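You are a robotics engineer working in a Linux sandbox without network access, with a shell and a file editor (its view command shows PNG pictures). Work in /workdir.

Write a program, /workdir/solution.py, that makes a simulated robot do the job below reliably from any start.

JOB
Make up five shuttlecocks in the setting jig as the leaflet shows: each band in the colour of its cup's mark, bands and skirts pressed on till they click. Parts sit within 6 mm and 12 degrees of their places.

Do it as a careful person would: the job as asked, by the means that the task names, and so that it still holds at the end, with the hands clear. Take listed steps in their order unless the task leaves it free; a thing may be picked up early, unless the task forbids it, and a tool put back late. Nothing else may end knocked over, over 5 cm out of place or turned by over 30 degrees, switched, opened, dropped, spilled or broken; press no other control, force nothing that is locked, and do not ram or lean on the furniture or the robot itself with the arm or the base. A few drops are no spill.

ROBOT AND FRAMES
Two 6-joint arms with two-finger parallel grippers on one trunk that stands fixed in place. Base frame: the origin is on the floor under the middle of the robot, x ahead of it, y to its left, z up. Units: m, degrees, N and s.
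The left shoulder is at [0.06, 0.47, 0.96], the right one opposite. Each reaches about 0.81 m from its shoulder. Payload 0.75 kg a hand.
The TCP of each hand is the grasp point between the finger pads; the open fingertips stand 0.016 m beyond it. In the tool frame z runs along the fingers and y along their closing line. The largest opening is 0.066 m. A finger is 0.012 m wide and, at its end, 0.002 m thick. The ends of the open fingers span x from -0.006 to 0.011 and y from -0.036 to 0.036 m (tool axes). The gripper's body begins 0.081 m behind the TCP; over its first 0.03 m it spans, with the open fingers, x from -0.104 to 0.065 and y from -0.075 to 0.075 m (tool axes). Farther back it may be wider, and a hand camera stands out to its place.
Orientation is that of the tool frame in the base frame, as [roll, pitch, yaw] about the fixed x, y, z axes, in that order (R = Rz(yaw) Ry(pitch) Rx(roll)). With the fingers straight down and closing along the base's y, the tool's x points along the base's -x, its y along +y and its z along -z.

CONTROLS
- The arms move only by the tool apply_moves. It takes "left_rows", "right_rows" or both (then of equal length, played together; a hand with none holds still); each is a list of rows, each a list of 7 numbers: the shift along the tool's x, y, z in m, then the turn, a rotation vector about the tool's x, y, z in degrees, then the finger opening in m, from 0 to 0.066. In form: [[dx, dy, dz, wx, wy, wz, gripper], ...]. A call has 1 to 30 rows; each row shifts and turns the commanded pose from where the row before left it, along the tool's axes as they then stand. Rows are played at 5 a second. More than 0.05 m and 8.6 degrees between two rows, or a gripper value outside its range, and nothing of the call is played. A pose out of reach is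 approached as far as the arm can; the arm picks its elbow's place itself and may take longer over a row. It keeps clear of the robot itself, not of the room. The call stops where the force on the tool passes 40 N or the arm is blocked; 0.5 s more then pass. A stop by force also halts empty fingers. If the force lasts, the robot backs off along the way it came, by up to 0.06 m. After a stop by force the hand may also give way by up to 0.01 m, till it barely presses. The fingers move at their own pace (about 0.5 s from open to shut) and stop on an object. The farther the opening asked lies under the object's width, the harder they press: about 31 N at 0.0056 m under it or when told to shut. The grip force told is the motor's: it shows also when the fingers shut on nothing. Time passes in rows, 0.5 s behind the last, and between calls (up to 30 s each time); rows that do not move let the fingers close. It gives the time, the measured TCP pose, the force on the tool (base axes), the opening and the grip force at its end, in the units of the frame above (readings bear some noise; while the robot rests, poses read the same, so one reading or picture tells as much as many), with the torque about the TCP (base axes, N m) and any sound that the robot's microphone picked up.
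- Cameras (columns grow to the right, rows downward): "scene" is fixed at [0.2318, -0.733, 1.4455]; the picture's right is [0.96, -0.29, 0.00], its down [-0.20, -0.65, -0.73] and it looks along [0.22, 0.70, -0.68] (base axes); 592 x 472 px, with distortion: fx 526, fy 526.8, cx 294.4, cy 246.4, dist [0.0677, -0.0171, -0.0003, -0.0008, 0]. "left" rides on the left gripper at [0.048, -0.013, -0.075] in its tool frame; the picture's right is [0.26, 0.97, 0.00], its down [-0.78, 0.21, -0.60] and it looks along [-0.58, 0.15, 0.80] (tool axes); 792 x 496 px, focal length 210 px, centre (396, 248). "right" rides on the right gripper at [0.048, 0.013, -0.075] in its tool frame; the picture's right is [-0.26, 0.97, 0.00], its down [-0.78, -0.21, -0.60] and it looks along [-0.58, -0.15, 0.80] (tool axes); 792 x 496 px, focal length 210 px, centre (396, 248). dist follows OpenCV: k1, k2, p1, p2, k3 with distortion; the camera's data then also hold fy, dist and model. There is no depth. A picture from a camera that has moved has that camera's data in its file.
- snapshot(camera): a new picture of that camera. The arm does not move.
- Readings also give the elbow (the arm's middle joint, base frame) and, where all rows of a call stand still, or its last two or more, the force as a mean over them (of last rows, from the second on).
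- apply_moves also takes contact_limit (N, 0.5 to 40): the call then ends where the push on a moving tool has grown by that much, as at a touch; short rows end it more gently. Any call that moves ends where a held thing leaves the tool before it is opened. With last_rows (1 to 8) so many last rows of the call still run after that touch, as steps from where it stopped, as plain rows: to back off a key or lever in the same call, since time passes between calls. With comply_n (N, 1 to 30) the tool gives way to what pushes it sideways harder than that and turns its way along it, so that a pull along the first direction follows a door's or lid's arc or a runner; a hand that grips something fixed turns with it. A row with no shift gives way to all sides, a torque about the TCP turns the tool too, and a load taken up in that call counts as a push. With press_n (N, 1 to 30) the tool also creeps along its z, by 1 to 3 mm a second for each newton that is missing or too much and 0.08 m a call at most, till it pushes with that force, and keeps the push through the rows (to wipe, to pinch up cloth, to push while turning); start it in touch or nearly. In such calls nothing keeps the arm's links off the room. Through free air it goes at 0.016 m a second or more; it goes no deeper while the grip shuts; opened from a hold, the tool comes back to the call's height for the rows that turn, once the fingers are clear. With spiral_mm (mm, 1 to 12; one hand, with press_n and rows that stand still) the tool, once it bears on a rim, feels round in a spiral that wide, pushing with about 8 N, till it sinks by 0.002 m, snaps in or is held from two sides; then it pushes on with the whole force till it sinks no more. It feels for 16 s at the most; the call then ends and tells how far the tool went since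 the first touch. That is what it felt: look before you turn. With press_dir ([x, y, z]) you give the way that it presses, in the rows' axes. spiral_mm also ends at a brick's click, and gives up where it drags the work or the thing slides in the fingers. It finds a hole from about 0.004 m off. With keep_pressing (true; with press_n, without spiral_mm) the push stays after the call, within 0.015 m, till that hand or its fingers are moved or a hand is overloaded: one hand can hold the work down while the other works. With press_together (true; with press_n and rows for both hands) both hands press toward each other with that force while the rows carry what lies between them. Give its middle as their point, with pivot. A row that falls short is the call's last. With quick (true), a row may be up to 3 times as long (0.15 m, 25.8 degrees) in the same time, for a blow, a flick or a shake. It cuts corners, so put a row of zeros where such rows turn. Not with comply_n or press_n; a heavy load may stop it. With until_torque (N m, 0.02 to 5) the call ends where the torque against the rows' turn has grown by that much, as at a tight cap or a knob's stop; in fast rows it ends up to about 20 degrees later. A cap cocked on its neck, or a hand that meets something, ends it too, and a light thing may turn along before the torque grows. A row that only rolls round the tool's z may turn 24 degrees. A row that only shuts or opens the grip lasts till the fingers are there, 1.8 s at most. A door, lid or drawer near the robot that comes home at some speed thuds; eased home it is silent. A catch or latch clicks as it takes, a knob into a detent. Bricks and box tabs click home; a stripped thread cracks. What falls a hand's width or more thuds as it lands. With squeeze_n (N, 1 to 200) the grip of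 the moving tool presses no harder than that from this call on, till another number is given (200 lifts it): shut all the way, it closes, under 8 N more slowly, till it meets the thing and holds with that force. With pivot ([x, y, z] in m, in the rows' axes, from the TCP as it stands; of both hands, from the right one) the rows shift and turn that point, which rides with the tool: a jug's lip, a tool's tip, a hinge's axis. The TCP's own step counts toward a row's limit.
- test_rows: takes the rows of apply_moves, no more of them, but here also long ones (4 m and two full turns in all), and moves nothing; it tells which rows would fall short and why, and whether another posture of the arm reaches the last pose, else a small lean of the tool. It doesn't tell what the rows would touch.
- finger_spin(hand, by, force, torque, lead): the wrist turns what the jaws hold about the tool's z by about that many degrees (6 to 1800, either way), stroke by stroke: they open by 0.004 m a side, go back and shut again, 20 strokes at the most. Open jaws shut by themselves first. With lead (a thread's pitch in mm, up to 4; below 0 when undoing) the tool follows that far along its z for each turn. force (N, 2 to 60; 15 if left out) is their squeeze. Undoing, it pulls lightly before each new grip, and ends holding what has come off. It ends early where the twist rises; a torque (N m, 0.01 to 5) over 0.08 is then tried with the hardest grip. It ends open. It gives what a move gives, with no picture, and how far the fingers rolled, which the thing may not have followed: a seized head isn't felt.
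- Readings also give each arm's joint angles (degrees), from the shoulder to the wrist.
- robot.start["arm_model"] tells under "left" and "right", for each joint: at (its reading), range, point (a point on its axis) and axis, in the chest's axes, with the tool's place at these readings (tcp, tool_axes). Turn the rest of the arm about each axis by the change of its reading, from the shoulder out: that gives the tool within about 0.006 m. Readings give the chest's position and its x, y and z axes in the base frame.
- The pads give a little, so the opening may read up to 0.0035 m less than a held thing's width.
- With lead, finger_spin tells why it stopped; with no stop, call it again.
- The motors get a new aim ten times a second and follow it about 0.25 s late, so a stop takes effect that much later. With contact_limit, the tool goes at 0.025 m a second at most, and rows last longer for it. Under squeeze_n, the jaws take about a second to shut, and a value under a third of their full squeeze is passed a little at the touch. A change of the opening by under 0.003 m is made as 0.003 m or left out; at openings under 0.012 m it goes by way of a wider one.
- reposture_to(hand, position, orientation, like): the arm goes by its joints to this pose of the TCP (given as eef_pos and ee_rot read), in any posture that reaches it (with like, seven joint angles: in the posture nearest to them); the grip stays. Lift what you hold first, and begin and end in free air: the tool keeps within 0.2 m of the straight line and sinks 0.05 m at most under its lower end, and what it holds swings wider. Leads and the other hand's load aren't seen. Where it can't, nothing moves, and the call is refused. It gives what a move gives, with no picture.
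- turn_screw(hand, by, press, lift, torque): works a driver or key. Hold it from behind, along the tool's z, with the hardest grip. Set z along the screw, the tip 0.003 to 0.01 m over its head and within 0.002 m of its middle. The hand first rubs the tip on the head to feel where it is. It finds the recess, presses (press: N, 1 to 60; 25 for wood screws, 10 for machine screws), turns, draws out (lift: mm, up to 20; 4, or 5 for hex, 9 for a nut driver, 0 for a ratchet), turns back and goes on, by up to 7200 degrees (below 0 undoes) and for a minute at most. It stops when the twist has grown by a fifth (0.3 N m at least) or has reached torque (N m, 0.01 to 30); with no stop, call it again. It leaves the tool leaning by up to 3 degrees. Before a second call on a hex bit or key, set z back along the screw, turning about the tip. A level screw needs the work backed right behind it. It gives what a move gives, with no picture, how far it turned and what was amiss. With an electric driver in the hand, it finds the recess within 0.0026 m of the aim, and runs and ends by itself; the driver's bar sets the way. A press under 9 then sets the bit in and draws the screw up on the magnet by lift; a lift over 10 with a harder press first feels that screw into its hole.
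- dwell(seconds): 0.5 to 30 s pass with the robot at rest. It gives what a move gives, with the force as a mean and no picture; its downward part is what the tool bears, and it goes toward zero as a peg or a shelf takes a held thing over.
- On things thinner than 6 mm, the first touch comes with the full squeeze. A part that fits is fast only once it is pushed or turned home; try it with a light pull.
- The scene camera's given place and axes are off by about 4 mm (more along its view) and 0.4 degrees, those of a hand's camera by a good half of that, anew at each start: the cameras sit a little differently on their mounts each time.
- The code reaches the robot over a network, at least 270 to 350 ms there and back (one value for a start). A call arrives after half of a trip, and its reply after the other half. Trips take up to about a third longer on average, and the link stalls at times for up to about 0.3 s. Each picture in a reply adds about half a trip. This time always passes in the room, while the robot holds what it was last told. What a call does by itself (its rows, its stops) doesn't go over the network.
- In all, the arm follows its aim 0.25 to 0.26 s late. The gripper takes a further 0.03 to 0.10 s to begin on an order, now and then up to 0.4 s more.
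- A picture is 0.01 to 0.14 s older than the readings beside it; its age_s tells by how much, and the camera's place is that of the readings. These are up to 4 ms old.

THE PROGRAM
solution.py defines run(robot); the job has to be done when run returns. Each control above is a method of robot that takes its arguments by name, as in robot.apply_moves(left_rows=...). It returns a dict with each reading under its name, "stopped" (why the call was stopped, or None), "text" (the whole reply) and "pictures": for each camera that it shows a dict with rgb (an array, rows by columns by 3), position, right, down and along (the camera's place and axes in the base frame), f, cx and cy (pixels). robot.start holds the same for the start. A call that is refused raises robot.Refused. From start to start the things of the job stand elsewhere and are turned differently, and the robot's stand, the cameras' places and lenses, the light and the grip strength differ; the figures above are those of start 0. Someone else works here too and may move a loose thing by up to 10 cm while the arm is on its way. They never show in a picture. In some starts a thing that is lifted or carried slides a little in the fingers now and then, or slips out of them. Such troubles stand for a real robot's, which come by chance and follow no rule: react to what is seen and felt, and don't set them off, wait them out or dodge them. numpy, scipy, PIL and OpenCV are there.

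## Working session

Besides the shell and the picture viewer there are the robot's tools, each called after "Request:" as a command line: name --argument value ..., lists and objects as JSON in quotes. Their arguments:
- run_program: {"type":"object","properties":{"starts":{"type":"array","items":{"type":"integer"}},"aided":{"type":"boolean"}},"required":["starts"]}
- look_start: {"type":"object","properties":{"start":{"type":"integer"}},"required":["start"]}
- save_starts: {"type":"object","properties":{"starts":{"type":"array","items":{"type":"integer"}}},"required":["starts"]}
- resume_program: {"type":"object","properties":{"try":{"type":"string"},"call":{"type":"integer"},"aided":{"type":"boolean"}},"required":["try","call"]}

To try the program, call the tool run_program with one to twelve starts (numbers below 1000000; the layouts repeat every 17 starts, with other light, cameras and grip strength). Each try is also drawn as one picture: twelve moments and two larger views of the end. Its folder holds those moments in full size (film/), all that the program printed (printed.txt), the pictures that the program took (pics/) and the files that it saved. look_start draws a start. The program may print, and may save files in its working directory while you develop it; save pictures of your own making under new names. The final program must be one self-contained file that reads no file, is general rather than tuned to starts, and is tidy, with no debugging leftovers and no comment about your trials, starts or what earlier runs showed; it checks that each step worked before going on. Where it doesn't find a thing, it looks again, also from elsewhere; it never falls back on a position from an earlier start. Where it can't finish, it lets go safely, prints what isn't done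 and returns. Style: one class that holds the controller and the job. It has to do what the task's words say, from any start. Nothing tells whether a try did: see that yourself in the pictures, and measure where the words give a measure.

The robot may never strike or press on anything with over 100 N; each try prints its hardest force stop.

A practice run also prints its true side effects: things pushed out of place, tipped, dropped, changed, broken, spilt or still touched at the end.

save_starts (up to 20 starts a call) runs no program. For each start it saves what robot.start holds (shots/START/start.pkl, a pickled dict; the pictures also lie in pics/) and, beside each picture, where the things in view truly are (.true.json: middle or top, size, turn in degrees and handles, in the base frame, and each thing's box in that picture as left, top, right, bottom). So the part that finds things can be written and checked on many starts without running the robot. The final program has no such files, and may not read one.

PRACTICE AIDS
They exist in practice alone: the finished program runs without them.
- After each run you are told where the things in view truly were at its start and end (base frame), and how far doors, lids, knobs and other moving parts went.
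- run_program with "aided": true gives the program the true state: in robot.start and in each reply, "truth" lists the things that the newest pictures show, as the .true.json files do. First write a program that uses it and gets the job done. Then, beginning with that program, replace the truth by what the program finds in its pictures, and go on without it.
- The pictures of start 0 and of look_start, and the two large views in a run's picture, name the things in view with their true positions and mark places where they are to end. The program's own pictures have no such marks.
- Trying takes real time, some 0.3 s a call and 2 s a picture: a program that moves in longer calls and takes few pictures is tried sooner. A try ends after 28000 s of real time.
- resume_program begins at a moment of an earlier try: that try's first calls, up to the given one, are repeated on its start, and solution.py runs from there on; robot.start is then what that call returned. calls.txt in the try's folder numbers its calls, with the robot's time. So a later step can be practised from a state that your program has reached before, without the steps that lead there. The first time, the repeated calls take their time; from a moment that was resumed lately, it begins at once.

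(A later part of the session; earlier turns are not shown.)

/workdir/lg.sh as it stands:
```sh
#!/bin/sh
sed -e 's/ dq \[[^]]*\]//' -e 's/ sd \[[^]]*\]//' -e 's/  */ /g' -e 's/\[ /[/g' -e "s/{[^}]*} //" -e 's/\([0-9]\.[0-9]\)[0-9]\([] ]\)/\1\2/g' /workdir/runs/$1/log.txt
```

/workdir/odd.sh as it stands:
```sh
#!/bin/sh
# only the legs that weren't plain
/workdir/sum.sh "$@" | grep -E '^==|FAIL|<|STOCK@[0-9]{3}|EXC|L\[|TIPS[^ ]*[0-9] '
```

```bash
cd /workdir && cat src/a_geom.py src/c_vision.py; head -20 src/b_model.py
```

```text
"""Makes up five shuttlecocks in the setting jig: cork, band, skirt, then the cone.

Lengths are in mm, angles in radians and poses are 4 x 4 matrices, or stacks of them. The job is planned in the
station's frame: its origin lies on the table in line with the cork and band trays, x points to the jig, z up.
"""
import re
from collections import Counter
from contextlib import suppress
from copy import copy
from types import SimpleNamespace

import cv2
import numpy as np
from numpy.linalg import inv as inverse
from scipy.spatial.transform import Rotation

DEG = np.pi / 180
UP = np.array([0., 0., 1.])


# ---------------------------------------------------------------- poses and kinematics

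SHOULDER = {'left': np.array([60., 470., 960.]), 'right': np.array([60., -470., 960.])}
UPPER_ARM, FOREARM, HAND = 305.85, 300., 199.7
OPEN = 66.


def turn(vector):
    return cv2.Rodrigues(np.array(vector, float))[0]


def in_plane(first, second, angle):
    axes = np.tile(np.eye(3), (*np.shape(angle), 1, 1))
    axes[..., first, first] = axes[..., second, second] = np.cos(angle)
    axes[..., second, first], axes[..., first, second] = np.sin(angle), -np.sin(angle)
    return axes


def about_y(angle):
    return in_plane(2, 0, angle)


def about_z(angle):
    return in_plane(0, 1, angle)


def pose(place=(0, 0, 0), axes=np.eye(3)):
    result = np.zeros((*np.broadcast_shapes(np.shape(place)[:-1], axes.shape[:-2]), 4, 4))
    result[..., :3, :3], result[..., :3, 3], result[..., 3, 3] = axes, place, 1
    return result


def apply(frame, points):
    place = frame[..., None, :3, 3] if frame.ndim > 2 else frame[:3, 3]
    return np.asarray(points, float) @ frame[..., :3, :3].swapaxes(-1, -2) + place


def lifted(frame, height):
    return pose(np.multiply.outer(height, UP)) @ frame


def tilt_of(frame):
    return np.arccos(np.clip(frame[2, 2], -1, 1))


def nudge(step):
    """The pose that shifts by step[:3] and turns by the rotation vector step[3:]."""
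    return pose(step[:3], turn(step[3:]))


def between(first, second):
    """The shift and the turn from one pose to another, in the axes that both are given in."""
    turned = Rotation.from_matrix(second[:3, :3] @ first[:3, :3].T).as_rotvec()
    return np.r_[second[:3, 3] - first[:3, 3], turned]


def carried_along(frame, before, after):
    """Moves a frame as a round thing has moved from one pose to another, leaving out any spin about its axis."""
    return pose(after[:3, 3], turn(np.cross(before[:3, 2], after[:3, 2]))) @ pose(-before[:3, 3]) @ frame


def length(vectors):
    return np.linalg.norm(vectors, axis=-1)


def apart(first, second):
    """How far two poses lie from each other as seen from above."""
    return length(first[..., :2, 3] - second[..., :2, 3])


def unit(vectors):
    return vectors / np.maximum(length(vectors), 1e-9)[..., None]


def spread(*sigmas):
    return np.diag(np.square(np.hstack(sigmas), dtype=float))


def lattice(*values):
    """All combinations of the values, one to a row."""
    return np.stack(np.meshgrid(*values, indexing='ij'), -1).reshape(-1, len(values)).astype(float)


def forward(joints):
    """The tool's pose from the shoulder."""
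    waist, shoulder, elbow, roll, pitch, spin = np.moveaxis(joints, -1, 0)
    upper = about_z(waist) @ about_y(shoulder)
    fore = upper @ about_y(elbow)
    axes = fore @ about_z(roll) @ about_y(pitch) @ about_z(spin)
    return pose(UPPER_ARM * upper[..., 2] + FOREARM * fore[..., 2] + HAND * axes[..., 2], axes)


def backward(tool):
    """The joints for a pose from the shoulder; the elbow is never stretched out straight."""
    x, y, z = np.moveaxis(tool[..., :3, 3] - HAND * tool[..., :3, 2], -1, 0)
    elbow = np.arccos(np.clip((x * x + y * y + z * z - UPPER_ARM ** 2 - FOREARM ** 2) / (2 * UPPER_ARM * FOREARM), -.9, .975))
    shoulder = np.arctan2(np.hypot(x, y), z) - np.arctan2(FOREARM * np.sin(elbow), UPPER_ARM + FOREARM * np.cos(elbow))
    waist = np.arctan2(y, x)
    rest = about_y(-shoulder - elbow) @ about_z(-waist) @ tool[..., :3, :3]
    roll, pitch = np.arctan2(rest[..., 1, 2], rest[..., 0, 2]), np.arccos(np.clip(rest[..., 2, 2], -1, 1))
    rest = about_y(-pitch) @ about_z(-roll) @ rest
    return np.stack([waist, shoulder, elbow, roll, pitch, np.arctan2(rest[..., 1, 0], rest[..., 0, 0])], -1)


def weight_on(joints):
    """How much of the arm's weight each joint bears, on a scale of about one."""
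    _, upper, elbow, roll, pitch, _ = np.moveaxis(joints, -1, 0)
    sine, cosine = np.sin(upper + elbow), np.cos(upper + elbow)
    fore = .7 * sine + .2 * (sine * np.cos(pitch) + cosine * np.cos(roll) * np.sin(pitch))
    return np.stack([0 * fore, np.sin(upper) + fore, fore, -sine * np.sin(roll) * np.sin(pitch),
                     cosine * np.sin(pitch) + sine * np.cos(roll) * np.cos(pitch), 0 * fore], -1)


# ---------------------------------------------------------------- pictures

def hues(rgb):
    red, green, blue = cv2.split(np.log(rgb + np.float32(4)))
    return green - red + 1j * (blue - green)


def resembles(name, hue):
    centre, stray = HUES[name]
    return np.clip(2 - 2 / stray * abs(hue - centre), 0, 1)


def tinged(name, hue, behind):
    """How surely a hue is that of a thin line of colour which has blurred with what lies behind it."""
    toward = HUES[name][0] - behind
    green, blue = np.exp(toward.real), np.exp(toward.real + toward.imag)
    mixed = (hue - behind) * np.maximum(np.maximum(green, blue), 1) / (green - 1 + 1j * (blue - green) + 1e-6)
    return np.clip(10 * (mixed.real - 2 * abs(mixed.imag)) - 1, 0, 1)


def develop(picture, table=None):
    """Turns a picture into a pinhole view with soft colour layers; table is the table's hue and light, if known."""
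    focal = np.array([picture['f'], picture.get('fy', picture['f'])])
    centre = np.array([picture['cx'], picture['cy']]) - .5
    rgb = np.asarray(picture['rgb'], np.float32)
    if 'dist' in picture:
        lens = np.array([[focal[0], 0, centre[0]], [0, focal[1], centre[1]], [0, 0, 1]])
        rgb = cv2.undistort(rgb, lens, np.array(picture['dist'], float))
    rgb = cv2.GaussianBlur(rgb, (0, 0), .8)
    hue = hues(rgb)
    bare = (hue.real - hue.imag > .25) & (hue.real > 0) & (hue.imag < .1) & (rgb[..., 1] > 45)
    if table:
        bare &= abs(hue - table[0]) < .15
    if bare.sum() > 3000:
        real, imaginary, green = (float(np.median(channel[bare][::7])) for channel in (hue.real, hue.imag, rgb[..., 1]))
        table = complex(real, imaginary), green
    table = table or (.29 - .24j, 120.)
    hue, behind = hue - table[0], hues(cv2.medianBlur(np.uint8(rgb + .5), 9)) - table[0]
    light = np.maximum(np.maximum(rgb[..., 0], rgb[..., 1]), rgb[..., 2]) / table[1]
    lit, dim = (np.clip((light - least) / .15, 0, 1) for least in (.25, .1))
    maps = {name: resembles(name, hue) * (dim if name in COLOURS else lit) for name in HUES}
    maps.update({name: np.maximum(maps[name], tinged(name, hue, behind) * lit) for name in COLOURS})
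    maps['mark'] = np.maximum(np.maximum(maps['red'], maps['green']), maps['blue'])
    maps['tan'] = np.maximum(maps['tan'], (rgb[..., 0] > 238) & (rgb[..., 2] < rgb[..., 1] - 12) & (maps['orange'] < .5))
    maps['cork'] = np.minimum(maps['pale'] + maps['tan'] + (rgb.min(2) > 225), 1)
    maps['white'] = (maps['cork'] - maps['tan']) * np.clip((light - .7) / .25, 0, 1)
    maps['dark'] = np.clip((.65 - light) / .15, 0, 1)
    maps['thread'] = np.minimum(light / 2, 1)
    return SimpleNamespace(rgb=rgb, layers=np.array([np.uint8(255 * maps[name]) for name in LAYERS]), table=table,
                           focal=focal, centre=centre, clear=np.pad(np.ones(np.subtract(light.shape, 2), np.uint8), 1))


def project(view, points):
    """The pixels of points that are given in the camera's frame."""
    return points[..., :2] / np.maximum(points[..., 2:], 1.) * view.focal + view.centre


def fill_hull(mask, pixels, value=1):
    corners = cv2.convexHull(np.round(np.clip(pixels, -9000, 9000) * 8).astype(np.int32))
    cv2.fillConvexPoly(mask, corners, value, cv2.LINE_8, 3)


def covered(view, clouds):
    """A view in which nothing is looked for within the hulls of these sets of points."""
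    mask = np.zeros_like(view.clear)
    for points in clouds:
        points = apply(inverse(view.pose), points)
        if points[:, 2].max() > 5:
            fill_hull(mask, project(view, points[points[:, 2] > 5]))
    return SimpleNamespace(**{**vars(view), 'clear': view.clear & ~cv2.dilate(mask, np.ones((5, 5), np.uint8))})


def cells(view, pixels):
    return tuple(np.clip(pixels[..., 1 - axis] + .5, 0, view.clear.shape[axis] - 1).astype(int) for axis in (0, 1))


def visible(view, pixels):
    return view.clear[cells(view, pixels)]


def share(view, pixels, layers):
    """How far the pixels belong to the given layers; zero outside the picture and where it is covered."""
    row, column = cells(view, pixels)
    return abs((layers >= len(LAYERS)) - view.layers[layers % len(LAYERS), row, column] / 255) * view.clear[row, column]


def pixels_of(view, points):
    """The pixels of points that are given in the station's frame."""
    return project(view, apply(inverse(view.pose), points))


def sample(image, pixels):
    return cv2.remap(image, pixels.astype(np.float32), None, cv2.INTER_LINEAR, borderMode=cv2.BORDER_REPLICATE)


def pixel_motion(view, frame, points):
    """The pixels of points that ride on a frame, and how they move when that frame is nudged."""
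    seen = apply(frame, points)
    depth = np.maximum(seen[:, 2], 1.)[:, None, None]
    shift = (frame[:2, :3] - seen[:, :2, None] / depth * frame[2, :3]) * view.focal[:, None] / depth
    return project(view, seen), np.concatenate([shift, np.cross(points[:, None], shift)], 2)


def edge_set(view, frame, points, along, inside, outside, depth=50., slop=.1, shaded=0):
    """Describes the edge points that lie in the picture; seen along an edge, its inside is to the right.

    depth tells how far the inside colour goes on and slop how well the edge is known, both in mm. shaded is 1
    where shadows may fall outside the edge, and -1 where they may lie inside it.
    """
    pixels, motion = pixel_motion(view, frame, points)
    distance = apply(frame, points)[:, 2]
    keep = (distance > 20) & (abs(pixels - view.centre) < view.centre + 20).all(1)
    normal = unit(np.einsum('nij,nj->ni', motion[:, :, :3], along)[:, ::-1] * (1, -1))
    scale = view.focal[0] / np.maximum(distance, 1)
    fields = dict(inside=inside, outside=outside, depth=depth * scale, sigma=np.hypot(.6, slop * scale), shaded=shaded)
    return SimpleNamespace(points=points[keep], pixels=pixels[keep], motion=motion[keep], normal=normal[keep],
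                           **{name: np.broadcast_to(value, keep.shape)[keep] for name, value in fields.items()})


def margins(edges, most=2.5):
    """How far to both sides of the edges their colours are judged."""
    rings = np.isin(edges.outside, [layer(colour) for colour in COLOURS])
    return np.where(rings, edges.depth + 1.5, np.clip(edges.depth, 1.5, most))[:, None] * edges.normal


def agreement(view, pixels, out, inside, outside):
    """How well the colours either side of the pixels suit an edge.

    A cork also stands out by being brighter, and a band is a line of colour. A thread is brighter than both its
    sides, or darker where they glare.
    """
    inner, outer = share(view, pixels - out, inside), share(view, pixels + out, outside)
    lines, bright = inside == outside, np.isin(inside, [layer('cork'), layer('tan')])
    if not (lines | bright).any():
        return inner * outer
    within, upon, without = (share(view, pixels + side * out, layer('thread')) for side in (-1, 0, 1))
    glare = np.minimum(within, without)
    thread = np.clip(12 * np.maximum(upon - np.maximum(within, without), (glare > .7) * (glare - upon)), 0, 1)
    band = share(view, pixels, inside) * (1 - outer) * (1 - inner / 2)
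    cork = inner * np.maximum(outer, np.clip(9.3 - 10 * without / (within + 1e-3), 0, 1))
    return np.select([inside == layer('thread'), lines, bright], [thread, band, cork], inner * outer) * (within * without > 0)


def find_edges(view, edges, reach):
    """How many pixels outward each edge truly lies, and whether it was found."""
    rings = (edges.inside == edges.outside) & (edges.inside != layer('thread'))
    reach += int(edges.depth[rings].max(initial=0))
    steps = np.arange(-reach - 4, reach + 4.1, .5)
    line = edges.pixels[:, None] + steps[:, None] * edges.normal[:, None]
    aside = edges.normal[:, None, ::-1] * (1., -1.)
    each, index = np.arange(len(line)), np.arange(8, len(steps) - 8)
    match = agreement(view, line[:, index], margins(edges)[:, None], edges.inside[:, None], edges.outside[:, None])
    nearest = index[(match - .01 * abs(steps[index])).argmax(1)]
    match = match * (abs(index - nearest[:, None]) < 10)
    at = np.clip(np.round(match @ index / np.maximum(match.sum(1), 1e-6)).astype(int), index[0], index[-1])
    found = match[each, at - index[0]] > .4
    if rings.all():
        near = abs(steps - steps[at, None]) <= edges.depth[:, None] + 2
        colour = sample(view.layers[edges.inside[0]], line) * near
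        return colour @ steps / (colour.sum(1) + 1e-6), found & (visible(view, line) >= near).all(1)
    colours = sample(view.rgb, line) + sample(view.rgb, line + aside) + sample(view.rgb, line - aside)
    within, without = colours[each, at - 5], colours[each, at + 5]
    shadow = unit(np.where(edges.shaded[:, None] > 0, without, within)) * abs(edges.shaded[:, None])
    contrast = without - within
    contrast = contrast - shadow * (contrast * shadow).sum(1, keepdims=True)
    level = np.einsum('nsc,nc->ns', colours, contrast)
    slope = np.pad(level[:, 4:] - level[:, :-4], ((0, 0), (2, 2)))
    threads, level = edges.inside == layer('thread'), colours.sum(2)
    slope[threads, 3:-3] = abs(2 * level[:, 3:-3] - level[:, 6:] - level[:, :-6])[threads]
    at = np.where(abs(np.arange(len(steps)) - at[:, None]) <= 4, slope, -np.inf).argmax(1)
    before, peak, after = slope[each, at - 1], slope[each, at], slope[each, at + 1]
    found &= (peak >= before) & (peak >= after) & (edges.depth > 3)
    return steps[at] + np.clip(.25 * (before - after) / np.minimum(before - 2 * peak + after, -1e-6), -.5, .5), found


def rough_fit(sights, doubt, outline):
    """Searches the likely nudges of a frame for the one that puts the right colours on both sides of its edges."""
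    random = np.random.default_rng(0)
    step, scatter, weight = np.zeros(6), doubt, inverse(doubt)
    for count, margin in ((2500, 10), (800, 7), (600, 5), (500, 4), (500, 3)):
        sets = [outline(view, frame @ nudge(step)) for view, frame in sights]
        motion = np.concatenate([edges.motion for edges in sets] or [[]])
        if not len(motion) or np.percentile(np.einsum('nij,jk,nik->n', motion, doubt, motion), 80) ** .5 < .6 * margin:
            continue
        some = slice(None, None, 1 + len(motion) // 350)
        tries = random.standard_normal((count, 6)) @ np.linalg.cholesky(scatter).T
        tries[0] = 0
        score = -.5 * ((tries + step) @ weight * (tries + step)).sum(1)
        for (view, _), edges in zip(sights, sets):
            pixels = edges.pixels[some] + np.tensordot(tries, edges.motion[some], (1, 2))
            score += agreement(view, pixels, margins(edges, margin)[some], edges.inside[some], edges.outside[some]).sum(1)
        best = tries[np.argsort(-score)[:25]]
        step, scatter = step + best[0], (best - best[0]).T @ (best - best[0]) / len(best) + .003 * doubt
    return step


def fit(sights, doubt, outline):
    """Finds the nudge that lays an outline onto pictures, and the doubt that is left about it.

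    Each sight is a view together with the pose that the outline's frame is believed to have in its camera.
    """
    step, weight = rough_fit(sights, doubt, outline), inverse(doubt)
    for reach in (5, 3, 2, 2):
        table = []
        for view, frame in sights:
            edges = outline(view, frame @ nudge(step))
            if len(edges.pixels) >= 5:
                offset, found = find_edges(view, edges, reach)
                rows = np.c_[np.einsum('ni,nij->nj', edges.normal, edges.motion), offset] / edges.sigma[:, None]
                expected = np.maximum(found | (edges.depth > 3), .3 * (edges.inside == edges.outside))
                table.append(np.c_[rows, found, visible(view, edges.pixels) * expected])
        if not table:
            return SimpleNamespace(step=np.zeros(6), doubt=doubt, hits=0, shown=0, quality=0.)
        table, change = np.concatenate(table), np.zeros(6)
        rows, (offset, found, shown) = table[:, :6], table[:, 6:].T
        for width in (reach, reach, 1.5, 1., .8, .8):
            trust = found / (1 + ((offset - rows @ change) / width) ** 2)
            known = rows.T @ (rows * trust[:, None]) + weight
            change = np.linalg.solve(known, rows.T @ (trust * offset) - weight @ step)
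        step = step + change
    hits = found @ (abs(offset - rows @ change) < 1.5)
    return SimpleNamespace(step=step, doubt=inverse(known), hits=int(hits), shown=int(shown.sum()), quality=hits / (shown.sum() + 5))


def likeness(views, outline, places, margin=2.5):
    """For poses that lie close together: how much of the outline is borne out."""
    borne, shown = np.zeros((2, len(places)))
    for view in views:
        frames = inverse(view.pose) @ places
        edges = outline(view, frames[len(frames) // 2])
        pixels, out = project(view, apply(frames, edges.points)), margins(edges, margin)
        borne += agreement(view, pixels, out, edges.inside, edges.outside).sum(1)
        shown += (visible(view, pixels + out) & visible(view, pixels - out)).sum(1)
    return borne / (.6 * shown + .4 * shown.max() + 10)


def filling(views, kind, colour, places):
    """By how much the views speak for a part's colours being all over it at each pose, from -1 to 1.

    Pale pixels speak for nothing where the station is pale anyway. A cork shows its colours only on their own sides.
    """
    votes, count = np.zeros(len(places)), 1e-6
    for name, profile in KINDS[kind].fills.items():
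        points = circles(profile, 32 if kind == 'band' else 14)
        outward = unit(points * UP if name == 'tan' else (points - KINDS[kind].bulk * UP) * (1, 1, .7))
        for view in views:
            pixels, sight = project(view, apply(inverse(view.pose) @ places, points)), view.pose[:3, 3] - places[0, :3, 3]
            weight = view.focal[0] / length(sight) * ((outward @ (unit(sight) @ places[0, :3, :3]) > .15) | (kind != 'cork'))
            vote = 2 * share(view, pixels, layer(name or colour)) - visible(view, pixels)
            if name in ('white', 'pale'):
                vote = np.minimum(vote, view.plain[cells(view, pixels)])
            votes, count = votes + vote @ weight, count + weight.sum()
    return votes / count


def station_outline(tool):
    """The station's edges as they ride on a frame whose pose in the station is believed to be tool."""
    def outline(view, frame):
        eye = tool @ inverse(frame)
        ends = [project(view, apply(inverse(eye), STATION_EDGES[:, :3] + STATION_EDGES[:, [5, 4, 4]] * (way, -way, 0)))
                for way in (1, -1)]
        table = STATION_EDGES[np.arange(len(STATION_EDGES)) * .618034 % 1 < length(ends[0] - ends[1]) / 5]
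        facing = ((eye[:2, 3] - table[:, :2]) * table[:, 4:6]).sum(1) > 0
        side = facing & (table[:, 2] != table[:, 3])
        points = np.c_[table[:, :2], np.where(facing, table[:, 3], table[:, 2])]
        out = np.c_[table[:, 4:6], np.zeros(len(table))]
        slant = length(np.cross(unit(eye[:3, 3] - points), out))
        return edge_set(view, frame, apply(inverse(tool), points), np.cross(out, UP) @ tool[:3, :3], table[:, 7].astype(int),
                        table[:, 8].astype(int), table[:, 6] * slant, np.where(side, 1., .3), np.where(side, -1, 1))
    return outline


def finger_outline(opening):
    points, along = [], []
    for side in (1, -1):
        for start, end, count in FINGER_EDGES:
            points += list((np.linspace(start, end, count) + (0, opening / 2, 0)) * (1, side, 1))
            along += count * [np.subtract(start, end) * (1, side, 1) * side]
    return lambda view, frame: edge_set(view, frame, np.array(points), np.array(along), layer('dark'), layer('not dark'))


def part_outline(kind, colour=None, floor=-1.):
    """The edges and lines that a part shows above a height, as they ride on its own frame."""
    model = KINDS[kind]
    pieces = [(circles(profile), depth) for depth, profile in model.pieces]

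    def outline(view, frame):
        hulls, rows, eye = [], [], inverse(frame)[:3, 3]
        for points, depth in pieces:
            pixels = project(view, apply(frame, points))
            order = cv2.convexHull(pixels.astype(np.float32), returnPoints=False)[:, 0]
            order = np.r_[order, order[0]]
            hulls.append((points[order], pixels[order], depth))
        for points, pixels, depth in hulls:
            walked = np.r_[0, np.cumsum(length(np.diff(pixels, axis=0)) + 1e-6)]
            stops = np.linspace(0, walked[-1], int(np.clip(walked[-1] / 2.5, 4, 120)), endpoint=False)
            spots = np.transpose([np.interp(stops, walked, column) for column in points.T])
            keep, seen = spots[:, 2] > floor, project(view, apply(frame, spots))
            for _, corners, _ in hulls:
                if corners is not pixels:
                    normals = unit(np.diff(corners, axis=0)[:, ::-1] * (1, -1))
                    keep &= (seen @ normals.T - (corners[1:] * normals).sum(1)).max(1) > 3
            along = np.diff(points, axis=0)[np.searchsorted(walked, stops, 'right') - 1]
            look = layer(model.colour), layer('not ' + model.colour), depth, model.slop, 0
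            rows.append(np.c_[spots, along, np.tile(look, (len(spots), 1))][keep])
        for radius, height, inside, outside, *look in model.rings:
            sight = eye - height * UP
            if inside == 'tan' and unit(sight)[2] < .25 or inside == 'thread' and length(sight) > view.focal[0]:
                continue
            spots = circles([(radius, height)], int(np.clip(3.5 * abs(radius) * view.focal[0] / length(sight), 4, 72)))
            if inside == 'thread':
                below, above = (length((spots + (eye - spots) * (level - height) / max(sight[2], 1))[:, :2]) < within
                                for within, level in VANES)
                spots = spots[below == above]
            look = layer(inside or colour), layer(outside or colour), *look
            rows.append(np.c_[spots, np.sign(radius) * np.cross(spots, UP), np.tile(look, (len(spots), 1))])
        rows = np.concatenate(rows)
        return edge_set(view, frame, rows[:, :3], rows[:, 3:6], *rows[:, 6:8].T.astype(int), *rows[:, 8:].T)
    return outline


# ---------------------------------------------------------------- what the station, the parts and the hand are like

def circles(profile, count=32):
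    """Points round the z axis at each (radius, height) of a profile."""
    angles = np.arange(count) * 2 * np.pi / count
    radius, height = np.array(profile, float).T[..., None]
    return np.stack([radius * np.cos(angles), radius * np.sin(angles), height + 0 * angles], -1).reshape(-1, 3)


def walk(corners, stride):
    """Points along a line through the corners, at most a stride apart."""
    return np.concatenate([np.linspace(start, end, int(length(np.subtract(end, start)) / stride) + 2)[:-1]
                           for start, end in zip(corners, corners[1:])] + [corners[-1:]])


def revolved(*profile):
    """Points all over a round thing."""
    return circles(walk(profile, 2), int(3 * max(profile)[0]))
```

```bash
cd /workdir && cat at.sh sum.sh od3.sh; ./at.sh 031_start153 715 790 190
```

```text
#!/bin/sh
/workdir/lg.sh $1 | awk -v a=$2 -v b=$3 '{n=substr($1,2)+0; if(n>=a&&n<=b)print}' | cut -c1-${4:-150}
#!/bin/sh
# one line per leg; plain legs are short unless V=1
python - "$@" <<'P'
import sys,re,os
def show(cur):
    plain = cur.count(' L[')==1+('skirt' in cur) and not re.search(r'FAIL|<|STOCK|EXC',cur)
    m=re.search(r'ok T\[(.*?)\]/(\d+)',cur)
    if m and (max(abs(float(x)) for x in m.group(1).split())>2.1 or int(m.group(2))>3): plain=False
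    if plain and not os.environ.get('V'): cur=re.sub(r' L\[.*? (P-?\d|ok)',r' \1',cur).replace('0. ','0 ')
    print(cur)
for run in sys.argv[1:]:
    print('==',run);cur=''
    for l in open(f'/workdir/runs/{run}/log.txt'):
        l=re.sub(r'\s+',' ',l).replace('[ ','[').replace(' ]',']').strip();m=re.match(r'\[(\d+)\] (.*)',l)
        if not m: continue
        n,t=m.groups()
        if t.startswith('PICK ') and 'FAILED' not in t:
            if cur: show(cur)
            cur=n+' '+re.sub(r'\.\d*','',t[5:].split(' q ')[0]).replace('left','L').replace('right','R').replace('grasp ','g').replace(']/0',']')
        elif t.startswith('PUT') and '[' in t and ' q ' in t: cur+=' >'+(t.split()[1] if 'None' not in t else re.sub(r'\.\d*','',t[9:].split('/')[0]))
        elif t.startswith('LOAD'): cur+=' L'+re.sub(r'(\d\.\d)\d',r'\1',t[5:]).replace('true ','T').replace('q ','q').replace('w ','w')
        elif t.startswith('PRESS'): x=t.replace('TIPS ','').split();cur+=' %s%s/%s%s'%('TIPS' if 'TIPS' in t else 'P',x[4],x[6],'!' if x[8]=='True' else '')
        elif t.startswith('TEXT'): cur+='' if t=="TEXT None ['heard: snap']" else ' <%s %s>'%(n,t[5:150].replace("'",'').replace('STOP [','').replace('; the commanded pose is now the measured one',''))
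        elif t.startswith(('PUT','PICK','HOME')): cur+=' '+t[4:].replace('true ','T')
        elif t.startswith('NOTE'): cur+=' <'+t[5:]+'>'
        elif t.startswith('STOCK'): cur+=' STOCK@'+n+t[5:t.index(']')+1]+' '+' '.join(re.sub(r"\.\d*|'",'',x) for x in re.findall(r"\('\w+', '\[.*?\)",t) if 'cone' not in x or ']/0' not in x)
        elif t.startswith('Traceback'): cur+=' EXC'
    show(cur)
P
#!/bin/sh
# odd events, listing in each stock only what is new
/workdir/odd.sh "$@" | python -c "
import sys,re,os
seen=[]
def f(m):
    global seen
    k=m.group(1);p=[int(x) for x in m.group(2).split()]+[int(m.group(3))//4]
    old=any(k==a and max(abs(x-y) for x,y in zip(p,b))<=3 for a,b in seen);seen.append((k,p))
    return '' if old else m.group(0)
for l in sys.stdin:
    if l.startswith('=='): seen=[]
    l=re.sub(r' ?\((\w+), \[([-\d ]+)\]/(\d+),[^)]*\)',f,l.rstrip())
    for a,b in ((r' L\[[^]]*\] \[[^]]*\]',''),(r' ?missing \[\] ?',' '),('true ',''),(r' in row \d+ of \d+\]',''),(r'stopped in row \d+ \(\w+ hand\): ',''),(r'the force on the tool passed its limit at (\d+ N)[^>]*',r'\1'),(r' w[\d.]+ (T[^ ]* [^ ]* [^ ]* )?SLID( T[^]]*\]/\d+)?',' SLID'),(r', \)',')'),(r' w[\d.]+( T\[[^]]*\]/\d+)?',''),('STOCK','S'),(r\"missing \[\('(\w+)', [^]]*\]\",r'no-\1'),(' +',' ')): l=re.sub(a,b,l)
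    print(l[:int(os.environ.get('W',400))])
"
[715] go r at [116.5 7. 112. ] err [-1. 1.3 -3.5] top 126 w 65.6
[716] look r skirt pick innov [0. 0. 0.1] [-0. -0. 0.] 334 0.92
[716] refine skirt [130. 20. 25.6]/0 step [-0.9 0.2 1.1] [0.1 0.4] q 0.50/206 
[717] go r at [118.6 7.1 102.7] err [0.5 -0.2 1.6] top 112 w 65.6
[718] push 0 z 99.5 err [-0.7 0.2 -0.7] F [14. -0. -0.] w 65.6
[719] go r at [128.4 18.8 99.6] err [-1.3 0.4 1. ] top 100 w 65.6
[720] push 0 z 98.9 err [0.9 0.4 1.6] F [-16. -0. 1.] w 65.6
[721] push 0 z 96.3 err [-0.6 0.2 -1. ] F [-6. 1. 2.] w 65.6
[722] grip r 0 w 61.5 31.0 at [129.5 19.3 96.5]
[723] go r at [130. 20.1 108.2] err [0.9 0.1 1.7] top 107 w 61.5
[723] PUT 4 [130. -148. 25.6]/0 q [35. 44. 78. 0. 30. 0.]
[724] go r at [129.4 -149.6 115.2] err [-0.5 -0.9 -0.5] top 122 w 61.5
[725] look r skirt put innov [-0.2 0.1 -0.3] [0. 0. -0.] 290 0.90
[725] LOAD [-0.3 0. 0.8] [-0.1 0.3] q 0.3 w 61.5 SLID 
[726] go r at [128.5 -147.4 106. ] err [-0.3 1.4 0.1] top 115 w 61.5
[727] push 0 z 103.3 err [-0.5 0.9 -0.2] F [2. -1. 3.] w 61.5
[728] push 0 z 100.8 err [-0.3 -0.5 -1.1] F [-5. -0. 2.] w 61.5
[729] push 0 z 100.0 err [0.9 0.1 0.6] F [3. -0. 4.] w 61.5
[730] push 0 z 98.3 err [0.2 0.1 -0.3] F [-7. -0. 2.] w 61.5
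[731] push 0 z 98.1 err [0.7 0.2 1.2] F [1. 0. 4.] w 61.5
[732] push 1 z 95.6 err [0.2 0.1 -1.1] F [-1. -1. 2.] w 61.5
[733] push 0 z 95.6 err [0.2 0.1 1.4] F [-1. 0. 3.] w 61.5
[734] push 1 z 95.0 err [0.1 -0.1 0.8] F [0. 1. 5.] w 61.5
[735] push 3 z 94.4 err [-0. 0.1 0.8] F [-1. -0. 7.] w 61.2
[736] push 0 z 94.6 err [0. 0.2 0.2] F [2. -0. -2.] w 61.2
[736] PRESS 11 calls above -1.3 push 3 click False w 61.2
[737] look r skirt put innov [0.1 -0.1 -0.1] [-0. -0. -0.] 260 0.94
[737] LOAD [-0.4 -0.1 1.7] [-0. -0.1] q 0.3 w 61.2 SLID 
[738] grip r 73 w 66.0 0.1 at [129.6 -148. 94.7]
[739] go r at [130.5 -147.9 129.9] err [0.8 -0.3 1.2] top 129 w 66.0
[740] look r skirt put innov [-0.1 0. 0.1] [0. -0. -0.] 291 0.88
[740] refine skirt [130. -148. 25.6]/0 step [-0. 0.5 0.3] [0.9 0.8] q 0.57/239 
[740] PUT ok 
[741] go r at [132.8 -146.1 121.3] err [-0. -0. 0.2] top 130 w 40.1
[742] look r press innov [-0.2 0.1 -0.1] [0.1 0. -0.1] 235 0.92
[743] go r at [132.9 -145.3 110. ] err [0.6 0.5 1. ] top 121 w 40.1
[744] push 0 z 107.1 err [-1.3 -0.4 -0.4] F [-0. -1. -1.] w 40.1
[745] push 0 z 105.8 err [0.5 -0.3 0.8] F [-8. -0. 2.] w 40.1
[746] push 0 z 105.8 err [0.5 -0.3 1.4] F [-6. -0. 2.] w 40.1
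[747] push 1 z 100.6 err [-3. 0.4 -3.9] F [-9. 0. 2.] w 40.1
[748] push 0 z 98.1 err [-0.1 0.4 -1.1] F [2. -1. 3.] w 40.1
[749] push 0 z 95.4 err [-1.1 0.4 -1.3] F [3. 0. 4.] w 40.1
[750] push 0 z 93.9 err [-0.7 0.1 -0.1] F [-13. -0. 0.] w 40.1
[751] push 0 z 92.8 err [0.7 0.4 0.3] F [-4. -0. 6.] w 39.4
[752] push 0 z 92.9 err [0.5 0.4 1.5] F [2. 1. 4.] w 39.4
[753] push 1 z 92.7 err [0.2 0.2 1.2] F [14. -1. 5.] w 39.4
[754] push 3 z 92.8 err [-0.3 0.2 1.5] F [-13. 0. 6.] w 39.1
[755] push 6 z 92.5 err [0.2 -0. 1.1] F [-7. -1. 11.] w 39.1
[756] TEXT None ['heard: snap']
[756] push 9 z 91.0 err [0. -0.6 -0.1] F [-3. -0. 15.] w 38.8
[757] push 0 z 91.2 err [-0.6 0.2 0.2] F [8. 0. -5.] w 38.8
[757] PRESS TIPS 15 calls above 2.0 push 9 click True w 38.8
[758] grip r 24 w 23.8 0.0 at [132. -147. 91.6]
[759] go r at [132.6 -146.7 127.8] err [0.6 -0. 0.2] top 128 w 23.8
[760] HOME R8 ok 
[760] PICK left skirt [110. 392. 7.]/0 grasp 40 q [6. 51. 76. -37. 76. 128.]
[761] go r at [-1.8 -402.2 229.6] err [0.6 -0.5 1.1] top 229 w 23.8
[763] go l at [115.3 410.3 109.2] err [-0.6 -0.1 -0.2] top 227 w 66.0
[764] look l skirt pick innov [-0.2 -0.1 -0.1] [-0. 0.1 -0.1] 93 0.41
[764] refine skirt [110. 392. 7.]/0 step [0.4 -0.2 0.2] [-0.4 -0.6] q 0.46/172 true [0. 0. 0.5]/0
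[765] go l at [114.9 410.1 95.9] err [-1.1 -0.1 -0.5] top 109 w 66.0
[766] look l skirt pick innov [0. 0. 0.1] [-0. 0. 0.] 87 0.42
[766] refine skirt [110. 392. 7.]/0 step [0.5 -0.9 -0.4] [-0.6 -0.5] q 0.37/153 true [0. 0. 0.5]/0
[767] go l at [116. 411. 80.5] err [0.1 0.6 -1.7] top 96 w 66.0
[768] go l at [110.7 394. 78.9] err [-0.1 -0.2 -0.8] top 80 w 66.0
[769] grip l 0 w 61.5 30.9 at [110.8 393.6 79.6]
[770] go l at [111.8 393.8 89.3] err [1. 0.1 -0.3] top 90 w 61.5
[770] PUT 3 [130. -64. 25.6]/0 q [-50. 68. 38. 3. 34. -6.]
[772] go l at [128.3 -62.8 119. ] err [-0.4 -0.4 1.4] top 208 w 61.5
[773] look l skirt put innov [0.1 -0. 0.1] [0.1 -0. -0. ] 183 0.88
[773] LOAD [-1.4 0.1 3.3] [0.6 -2.2] q 0.4 w 61.5 SLID 
[774] go l at [130.1 -62.5 105.5] err [-0.9 1.1 0.4] top 119 w 61.5
[775] push 0 z 103.5 err [0.3 -0.5 0.5] F [-21. 0. 1.] w 61.5
[776] push 0 z 100.6 err [0.1 -0.6 -0.5] F [2. -0. 4.] w 61.5
[777] push 0 z 99.0 err [0.6 0.1 -0.2] F [-22. -0. 2.] w 61.5
[778] push 0 z 97.5 err [0.2 0.4 -0.1] F [13. -1. -6.] w 61.5
[779] push 0 z 97.5 err [0.2 0.4 1.4] F [14. -1. -5.] w 61.5
[780] push 1 z 96.2 err [-0.2 0.1 0.1] F [25. 0. -3.] w 61.5
[781] push 1 z 95.3 err [-0.4 0. 0.5] F [-5. -0. 5.] w 61.5
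[782] push 1 z 95.3 err [-0.1 0.1 1.4] F [-19. 1. 3.] w 61.5
[783] push 3 z 95.0 err [1.5 0.3 1.1] F [-17. -0. 6.] w 61.5
[784] push 0 z 101.3 err [2. -0.3 6.3] F [-3. -0. -1.] w 61.2
[784] PRESS 11 calls above 0.1 push 3 click False w 61.2
[785] look l skirt put innov [-0.1 -0.1 -0.2] [0. 0. 0.] 197 0.84
[785] LOAD [0. 0.2 0.4] [-0. 1.2] q 0.5 w 61.2 SLID 
[786] grip l 73 w 66.0 0.1 at [131.9 -66.8 101.1]
[787] go l at [132.2 -66.7 137.8] err [0.2 0.3 2.7] top 135 w 66.0
[788] look l skirt put innov [0. -0.2 0.1] [-0. -0. -0.] 110 0.79
[788] refine skirt [130. -64. 25.6]/0 step [-0.6 -0.2 0.2] [-0.3 2. ] q 0.10/223 
[788] PUT FAILED 
[789] go l at [132.4 -67.6 160.4] err [0.8 -0.2 2.5] top 158 w 66.0
[789] SURVEY
[790] go l at [-2.3 400.4 229.2] err [0.1 -1.4 0.5] top 238 w 66.0
```

```bash
cd /workdir && ./at.sh 031_start150 1944 1985 150 | grep -v "look l" | head -50; ./at.sh 031_start151 1662 1700 150 | grep -v "look l"| head -45
```

```text
[1944] STOCK missing [('skirt', None)] [('cone', '[230.4 -154.9 0. ]/0', 'true [-0.4 -0.1 0.2]/0'), ('cone', '[118.3 -248.6 0. ]/0', 'true [-0.3 0.6 0
[1944] PICK left skirt [65. 308. 7.]/0 grasp 40 q [-48. 47. 84. 34. 75. -138.]
[1946] go l at [60.4 290.8 110.7] err [-0. 1.6 1.3] top 160 w 65.9
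[1947] refine skirt [65. 308. 7.]/0 step [-0.3 0.4 -0.1] [0.1 0.6] q 0.57/204 true [0. 0. 0.5]/0
[1948] go l at [59.2 290.4 96.7] err [-0.5 0.7 0.3] top 111 w 65.9
[1949] refine skirt [65. 308. 7.]/0 step [-0.5 0.6 -0.2] [0.5 0.7] q 0.50/192 true [0. 0. 0.5]/0
[1950] go l at [59.2 289.7 83. ] err [0.1 0.2 0.8] top 96 w 65.9
[1951] push 0 z 81.5 err [-0.1 0.4 1. ] F [2. 0. 3.] w 65.9
[1952] push 0 z 80.0 err [-0.1 0.1 -0.2] F [-3. -1. 2.] w 65.9
[1953] go l at [63.7 305.9 78.7] err [-0.4 -0.3 -1. ] top 80 w 65.9
[1954] grip l 0 w 60.8 31.6 at [64.7 306.2 79.1]
[1955] go l at [65.7 305.4 89.3] err [1.3 0.1 0.2] top 89 w 60.8
[1955] PUT 3 [130. -64. 25.6]/0 q [-54. 70. 34. -8. 36. 10.]
[1957] go l at [129.1 -62.4 117.9] err [-0.1 0.2 0.8] top 208 w 59.2
[1958] LOAD [-3.9 -0.2 4.8] [-0.5 -3.2] q 0.3 w 59.2 true [-2.1 5.1 6.8]/3 SLID true [-0.5 3.4 2. ]/3
[1959] go l at [130.5 -66.1 102.1] err [-0.3 -0.8 -0.9] top 118 w 59.2
[1960] push 0 z 99.4 err [0.8 -0.7 -0.2] F [-21. 0. 2.] w 59.2
[1961] push 0 z 98.4 err [-0.6 -1.1 -0.6] F [20. -0. -5.] w 59.2
[1962] push 0 z 98.7 err [0.9 0. 0.4] F [14. -0. -1.] w 59.2
[1963] push 0 z 96.6 err [-0.8 0.1 -1.8] F [-1. 0. -1.] w 58.9
[1964] push 0 z 102.5 err [0.7 -0.9 4.2] F [-4. -1. -0.] w 58.9
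[1965] push 0 z 97.0 err [-0.7 -1.1 -3. ] F [7. -0. -5.] w 58.9
[1966] push 0 z 98.9 err [-0.2 0.1 0.5] F [-16. -1. 2.] w 58.9
[1967] push 0 z 95.5 err [-0.2 0.1 -2. ] F [-5. -1. 2.] w 58.9
[1968] push 0 z 95.5 err [0.9 -0.3 1.5] F [-3. -0. 3.] w 58.9
[1969] push 1 z 95.3 err [0.9 -0.5 1.2] F [-0. 0. 2.] w 58.9
[1970] push 3 z 95.0 err [0.1 -0.9 1.1] F [22. -0. -1.] w 58.9
[1971] push 0 z 100.7 err [0.6 0.2 5.7] F [19. 0. -2.] w 58.9
[1971] PRESS 13 calls above 2.2 push 3 click False w 58.9
[1972] LOAD [-0.6 -0.1 0.2] [0.5 -1. ] q 0.3 w 58.9 true [-0.1 3.1 3.1]/2 SLID true [-0.3 2.9 2.8]/2
[1973] go l at [131.9 -66.6 111.8] err [0.2 0.7 0.4] top 111 w 58.9
[1974] LOAD [-0.1 -0. -0.8] [0.1 -1.7] q 0.2 w 58.9 true [-1.1 3.7 2.6]/2 SLID true [-1.5 4.4 3.4]/2
[1974] PUT FAILED true [0. 3. 21.9]/2
[1975] go l at [132.7 -66.5 121.4] err [0.4 0.8 -0.5] top 122 w 58.9
[1975] PUT None [130. 20. 25.6]/0 q [-48. 58. 56. -13. 33. 19.]
[1976] go l at [131.4 16.6 112.8] err [0.3 -0.9 0.4] top 121 w 58.9
[1977] LOAD [-1.1 0.2 0.5] [0.8 -0.6] q 0.3 w 58.9 true [-0.5 4.7 4.4]/4 SLID true [-0.7 3.7 3.9]/4
[1978] go l at [131. 15.8 102.3] err [-0.6 -1.3 -0.6] top 113 w 58.9
[1979] push 0 z 102.5 err [1.5 -0.6 2.8] F [3. -1. 3.] w 58.9
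[1980] push 0 z 98.0 err [-1. -0.7 -2.1] F [0. 0. 3.] w 58.9
[1981] push 0 z 97.5 err [0.7 -0.9 -0.7] F [-7. -0. 2.] w 58.9
[1982] push 0 z 96.4 err [-1.5 -0.6 -1.8] F [8. 0. -4.] w 58.9
[1983] push 0 z 98.6 err [-0.7 -0.9 0.5] F [15. -0. -4.] w 58.9
[1984] push 0 z 97.6 err [-0.1 -0.2 -0.8] F [-12. 0. 2.] w 58.9
[1985] push 0 z 97.6 err [1.9 -0.1 1.4] F [2. -0. 4.] w 58.9
[1662] STOCK missing [] [('cone', '[231.8 -164.7 0. ]/0', 'true [-0.8 -0.3 0.2]/0'), ('cone', '[-23.5 -413.2 0. ]/0', 'true [0.5 0.2 0.2]/0'), ('cone'
[1662] PICK left skirt [110. 392. 7.]/0 grasp 40 q [-36. 43. 91. 39. 66. -133.]
[1663] go l at [103.9 374.5 109.4] err [-0.6 0.7 -0. ] top 136 w 66.1
[1664] refine skirt [110. 392. 7.]/0 step [-0.2 0.1 -0.1] [0.2 0.3] q 0.55/207 true [0. 0. 0.5]/0
[1665] go l at [103.3 374.1 95.2] err [-0.9 -0. -1.2] top 109 w 66.1
[1666] refine skirt [110. 392. 7.]/0 step [-0.7 -0.2 0.1] [0.2 0.7] q 0.56/192 true [0. 0. 0.5]/0
[1667] go l at [103.7 373.6 82.9] err [-0.2 -0.2 0.7] top 95 w 66.1
[1668] push 0 z 81.8 err [0.7 -0.1 1.4] F [2. 1. 4.] w 66.1
[1669] push 0 z 80.3 err [0. 0.1 0.2] F [-5. 0. 2.] w 66.1
[1670] go l at [109.6 389.4 79.9] err [0.5 -0.1 0.3] top 80 w 66.1
[1671] push 0 z 78.8 err [-0.5 0.5 0.4] F [5. 0. -2.] w 66.1
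[1672] push 0 z 78.5 err [-0.7 0.1 0.2] F [-3. -0. -1.] w 66.1
[1673] push 0 z 78.5 err [-0.7 0.1 0.3] F [-3. -1. -1.] w 66.1
[1674] push 0 z 78.5 err [-0.7 0.1 0.3] F [-4. 0. 2.] w 66.1
[1675] push 0 z 78.5 err [-0.6 0.1 0.3] F [-7. 0. 2.] w 66.1
[1676] grip l 0 w 62.6 32.6 at [110.2 389.3 79. ]
[1677] go l at [110.3 389.4 88.5] err [0. 0.1 -0.4] top 89 w 62.6
[1677] PUT 3 [130. -64. 25.6]/0 q [-54. 69. 36. -8. 34. 9.]
[1679] go l at [128. -60.1 114.3] err [-1.8 0.3 -2.5] top 224 w 59.8
[1680] LOAD [-6.5 0.7 3.6] [6.2 -3. ] q 0.4 w 59.8 true [0.7 6.6 4.5]/7 SLID true [-0.4 0.3 0.5]/7
[1681] go l at [131.4 -69. 104.2] err [0.6 -0.8 0.2] top 114 w 59.8
[1682] push 0 z 97.2 err [-0.4 1.2 -4.5] F [16. -0. -2.] w 59.8
[1683] push 0 z 101.7 err [1. 0.9 2.5] F [-13. -0. -3.] w 59.8
[1684] push 0 z 99.9 err [0.4 -0.3 -0. ] F [-13. -0. 1.] w 59.8
[1685] push 0 z 100.5 err [-0.2 -0.2 2. ] F [27. 1. -4.] w 59.8
[1686] push 1 z 96.7 err [-0.9 0.5 -2.5] F [-11. 0. 3.] w 59.8
[1687] push 0 z 95.3 err [-0.2 0.1 -0. ] F [-21. -1. 1.] w 59.8
[1688] push 0 z 94.5 err [-0.1 -0.3 0.6] F [-7. 0. 3.] w 59.8
[1689] push 0 z 93.6 err [1. -0.3 0.6] F [12. 0. 4.] w 59.8
[1690] push 0 z 93.8 err [0.2 0.2 1.5] F [-7. 0. -0.] w 59.8
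[1691] push 1 z 93.4 err [1.8 -0.1 1.1] F [4. -0. 5.] w 59.8
[1692] push 3 z 93.3 err [1.4 -0.3 1.3] F [-16. -0. 5.] w 59.8
[1693] push 0 z 100.1 err [2.1 -1.5 6.8] F [11. 0. 0.] w 59.8
[1693] PRESS 13 calls above -0.4 push 3 click False w 59.8
[1694] LOAD [-0. -0. 0.5] [0.2 1.8] q 0.4 w 59.8 true [-1. 0.9 1.9]/1 SLID true [-0.6 -0. 1.4]/1
[1695] grip l 72 w 66.1 0.0 at [132.9 -70.9 99.6]
[1696] go l at [128.8 -64.7 120.9] err [-1.7 0.5 0.7] top 120 w 66.1
[1697] refine skirt [130. -64. 25.6]/0 step [-1. -2.3 0.6] [0.7 -0.6] q 0.19/214 
[1697] PUT FAILED 
[1698] go l at [126.6 -61.4 129.7] err [-0.1 0.4 -1.9] top 132 w 66.1
[1698] SURVEY
[1700] go l at [48.4 453.8 228.2] err [-0.2 0.8 -0. ] top 235 w 66.1
```

```bash
cd /workdir && cat > dev/j1.py <<'E'
import re,glob,sys,numpy as np
rows=[]
for f in sorted(glob.glob('/workdir/runs/0[23]*/log.txt')):
    if f.split('/')[3][:3]<'023': continue
    kind=None;q=None;zs=[];errs=[]
    for l in open(f):
        l=re.sub(r'\s+',' ',l).replace('[ ','[').replace(' ]',']')
        m=re.match(r'\[(\d+)\] (.*)',l)
        if not m: continue
        n,t=m.groups()
        if t.startswith('PICK ') and 'FAILED' not in t: arm,kind=t.split()[1:3]; g=int(re.search(r'grasp (-?\d+)',t).group(1))
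        elif t.startswith('PUT') and ' q ' in t: q=np.array(re.search(r' q \[(.*?)\]',t).group(1).split(),float); cup=t.split()[1]; tries=0
        elif t.startswith('go '): zs=[];errs=[]
        elif t.startswith('push'): zs.append(float(t.split()[3])); errs.append(np.array(re.search(r'err \[(.*?)\]',t).group(1).split(),float))
        elif t.startswith('PRESS') and 'TIPS' not in t and len(zs)>1 and q is not None:
            tries+=1; rows.append((f.split('/')[3],n,kind,arm,cup,g,q[2],zs[-1]-zs[-2],float(t.split()[6]),tries,len(zs),np.max(np.diff(zs[:-1])) if len(zs)>2 else 0))
for kind in 'cork band skirt cone'.split():
    for lo,hi in ((20,35),(35,42),(42,50),(50,60),(60,80),(80,150)):
        r=[x for x in rows if x[2]==kind and lo<=x[6]<hi]
        if r:
            j=np.array([x[7] for x in r]); print(kind,lo,hi,len(r),'relax jump mean %.1f max %.1f >2: %d'%(j.mean(),j.max(),(j>2).sum()),'retries',sum(x[9]>1 for x in r),'calls %.1f'%np.mean([x[10] for x in r]),'up-jumps>2.5',sum(x[11]>2.5 for x in r))
print([x[:8] for x in rows if x[7]>2])
E
python dev/j1.py | cut -c1-3000
```

```text
cork 20 35 9 relax jump mean 0.6 max 1.8 >2: 0 retries 1 calls 13.7 up-jumps>2.5 2
cork 35 42 33 relax jump mean 0.4 max 1.5 >2: 0 retries 0 calls 14.1 up-jumps>2.5 7
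cork 42 50 51 relax jump mean 0.2 max 2.1 >2: 1 retries 1 calls 14.1 up-jumps>2.5 4
cork 50 60 41 relax jump mean 0.2 max 1.9 >2: 0 retries 2 calls 14.0 up-jumps>2.5 2
cork 60 80 29 relax jump mean 0.2 max 1.3 >2: 0 retries 5 calls 15.3 up-jumps>2.5 0
cork 80 150 16 relax jump mean 0.2 max 0.7 >2: 0 retries 4 calls 13.4 up-jumps>2.5 0
band 20 35 19 relax jump mean 0.5 max 2.6 >2: 2 retries 0 calls 13.7 up-jumps>2.5 7
band 35 42 60 relax jump mean 0.6 max 3.3 >2: 2 retries 2 calls 13.6 up-jumps>2.5 8
band 42 50 31 relax jump mean 0.3 max 1.7 >2: 0 retries 8 calls 12.4 up-jumps>2.5 2
band 50 60 33 relax jump mean 0.1 max 0.9 >2: 0 retries 1 calls 13.3 up-jumps>2.5 0
band 60 80 36 relax jump mean 0.3 max 1.7 >2: 0 retries 0 calls 14.5 up-jumps>2.5 0
band 80 150 14 relax jump mean 0.2 max 0.9 >2: 0 retries 0 calls 13.3 up-jumps>2.5 0
skirt 20 35 12 relax jump mean 1.1 max 5.7 >2: 2 retries 0 calls 12.1 up-jumps>2.5 4
skirt 35 42 58 relax jump mean 0.7 max 6.8 >2: 5 retries 11 calls 10.6 up-jumps>2.5 17
skirt 42 50 27 relax jump mean 0.3 max 1.7 >2: 0 retries 3 calls 11.3 up-jumps>2.5 4
skirt 50 60 28 relax jump mean 0.3 max 1.5 >2: 0 retries 2 calls 11.3 up-jumps>2.5 1
skirt 60 80 22 relax jump mean 0.2 max 2.0 >2: 0 retries 3 calls 10.5 up-jumps>2.5 2
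skirt 80 150 15 relax jump mean 0.2 max 0.6 >2: 0 retries 0 calls 11.3 up-jumps>2.5 0
cone 20 35 12 relax jump mean 0.3 max 1.1 >2: 0 retries 0 calls 12.8 up-jumps>2.5 3
cone 35 42 21 relax jump mean 0.3 max 1.7 >2: 0 retries 0 calls 13.4 up-jumps>2.5 5
cone 42 50 37 relax jump mean 0.2 max 2.9 >2: 2 retries 0 calls 13.8 up-jumps>2.5 5
cone 50 60 17 relax jump mean 0.3 max 1.1 >2: 0 retries 1 calls 13.6 up-jumps>2.5 0
cone 60 80 35 relax jump mean 0.2 max 1.2 >2: 0 retries 0 calls 14.0 up-jumps>2.5 0
cone 80 150 9 relax jump mean 0.3 max 0.6 >2: 0 retries 0 calls 14.6 up-jumps>2.5 0
[('024_start105', '524', 'band', 'right', '3', 27, np.float64(32.0), 2.6000000000000014), ('024_start105', '774', 'skirt', 'left', '3', 33, np.float64(28.0), 3.1999999999999886), ('024_start109', '709', 'skirt', 'left', 'None', 21, np.float64(37.0), 2.700000000000003), ('024_start115', '768', 'skirt', 'left', '1', 8, np.float64(39.0), 2.5), ('024_start118', '403', 'band', 'left', '1', 21, np.float64(41.0), 2.299999999999997), ('029_start126', '685', 'band', 'right', '3', 27, np.float64(31.0), 2.1000000000000014), ('029_start126', '717', 'band', 'right', '4', 15, np.float64(38.0), 3.299999999999997), ('029_start138', '787', 'skirt', 'left', 'None', 21, np.float64(35.0), 2.299999999999997), ('031_start150', '1971', 'skirt', 'left', '3', 40, np.float64(34.0), 5.700000000000003), ('031_start151', '1693', 'skirt', 'left', '3', 40, np.float64(36.0), 6.799999999999997), ('031_start153', '399', 'cork', 'right', '3', 15, np.float64(46.0), 2.1000000000000014), ('031_start153', '784', 'skirt', 'left', '3', 40, np.float64(38.0), 6.299999999999997), ('031_start153', '1252', 'cone', 'right', '3', 15, np.float64(42.0), 2.200000000000003), ('031_start157', '2214', 'cone', 'right', '3', 0, np.float64(48.0), 2.9000000000000057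)]
```

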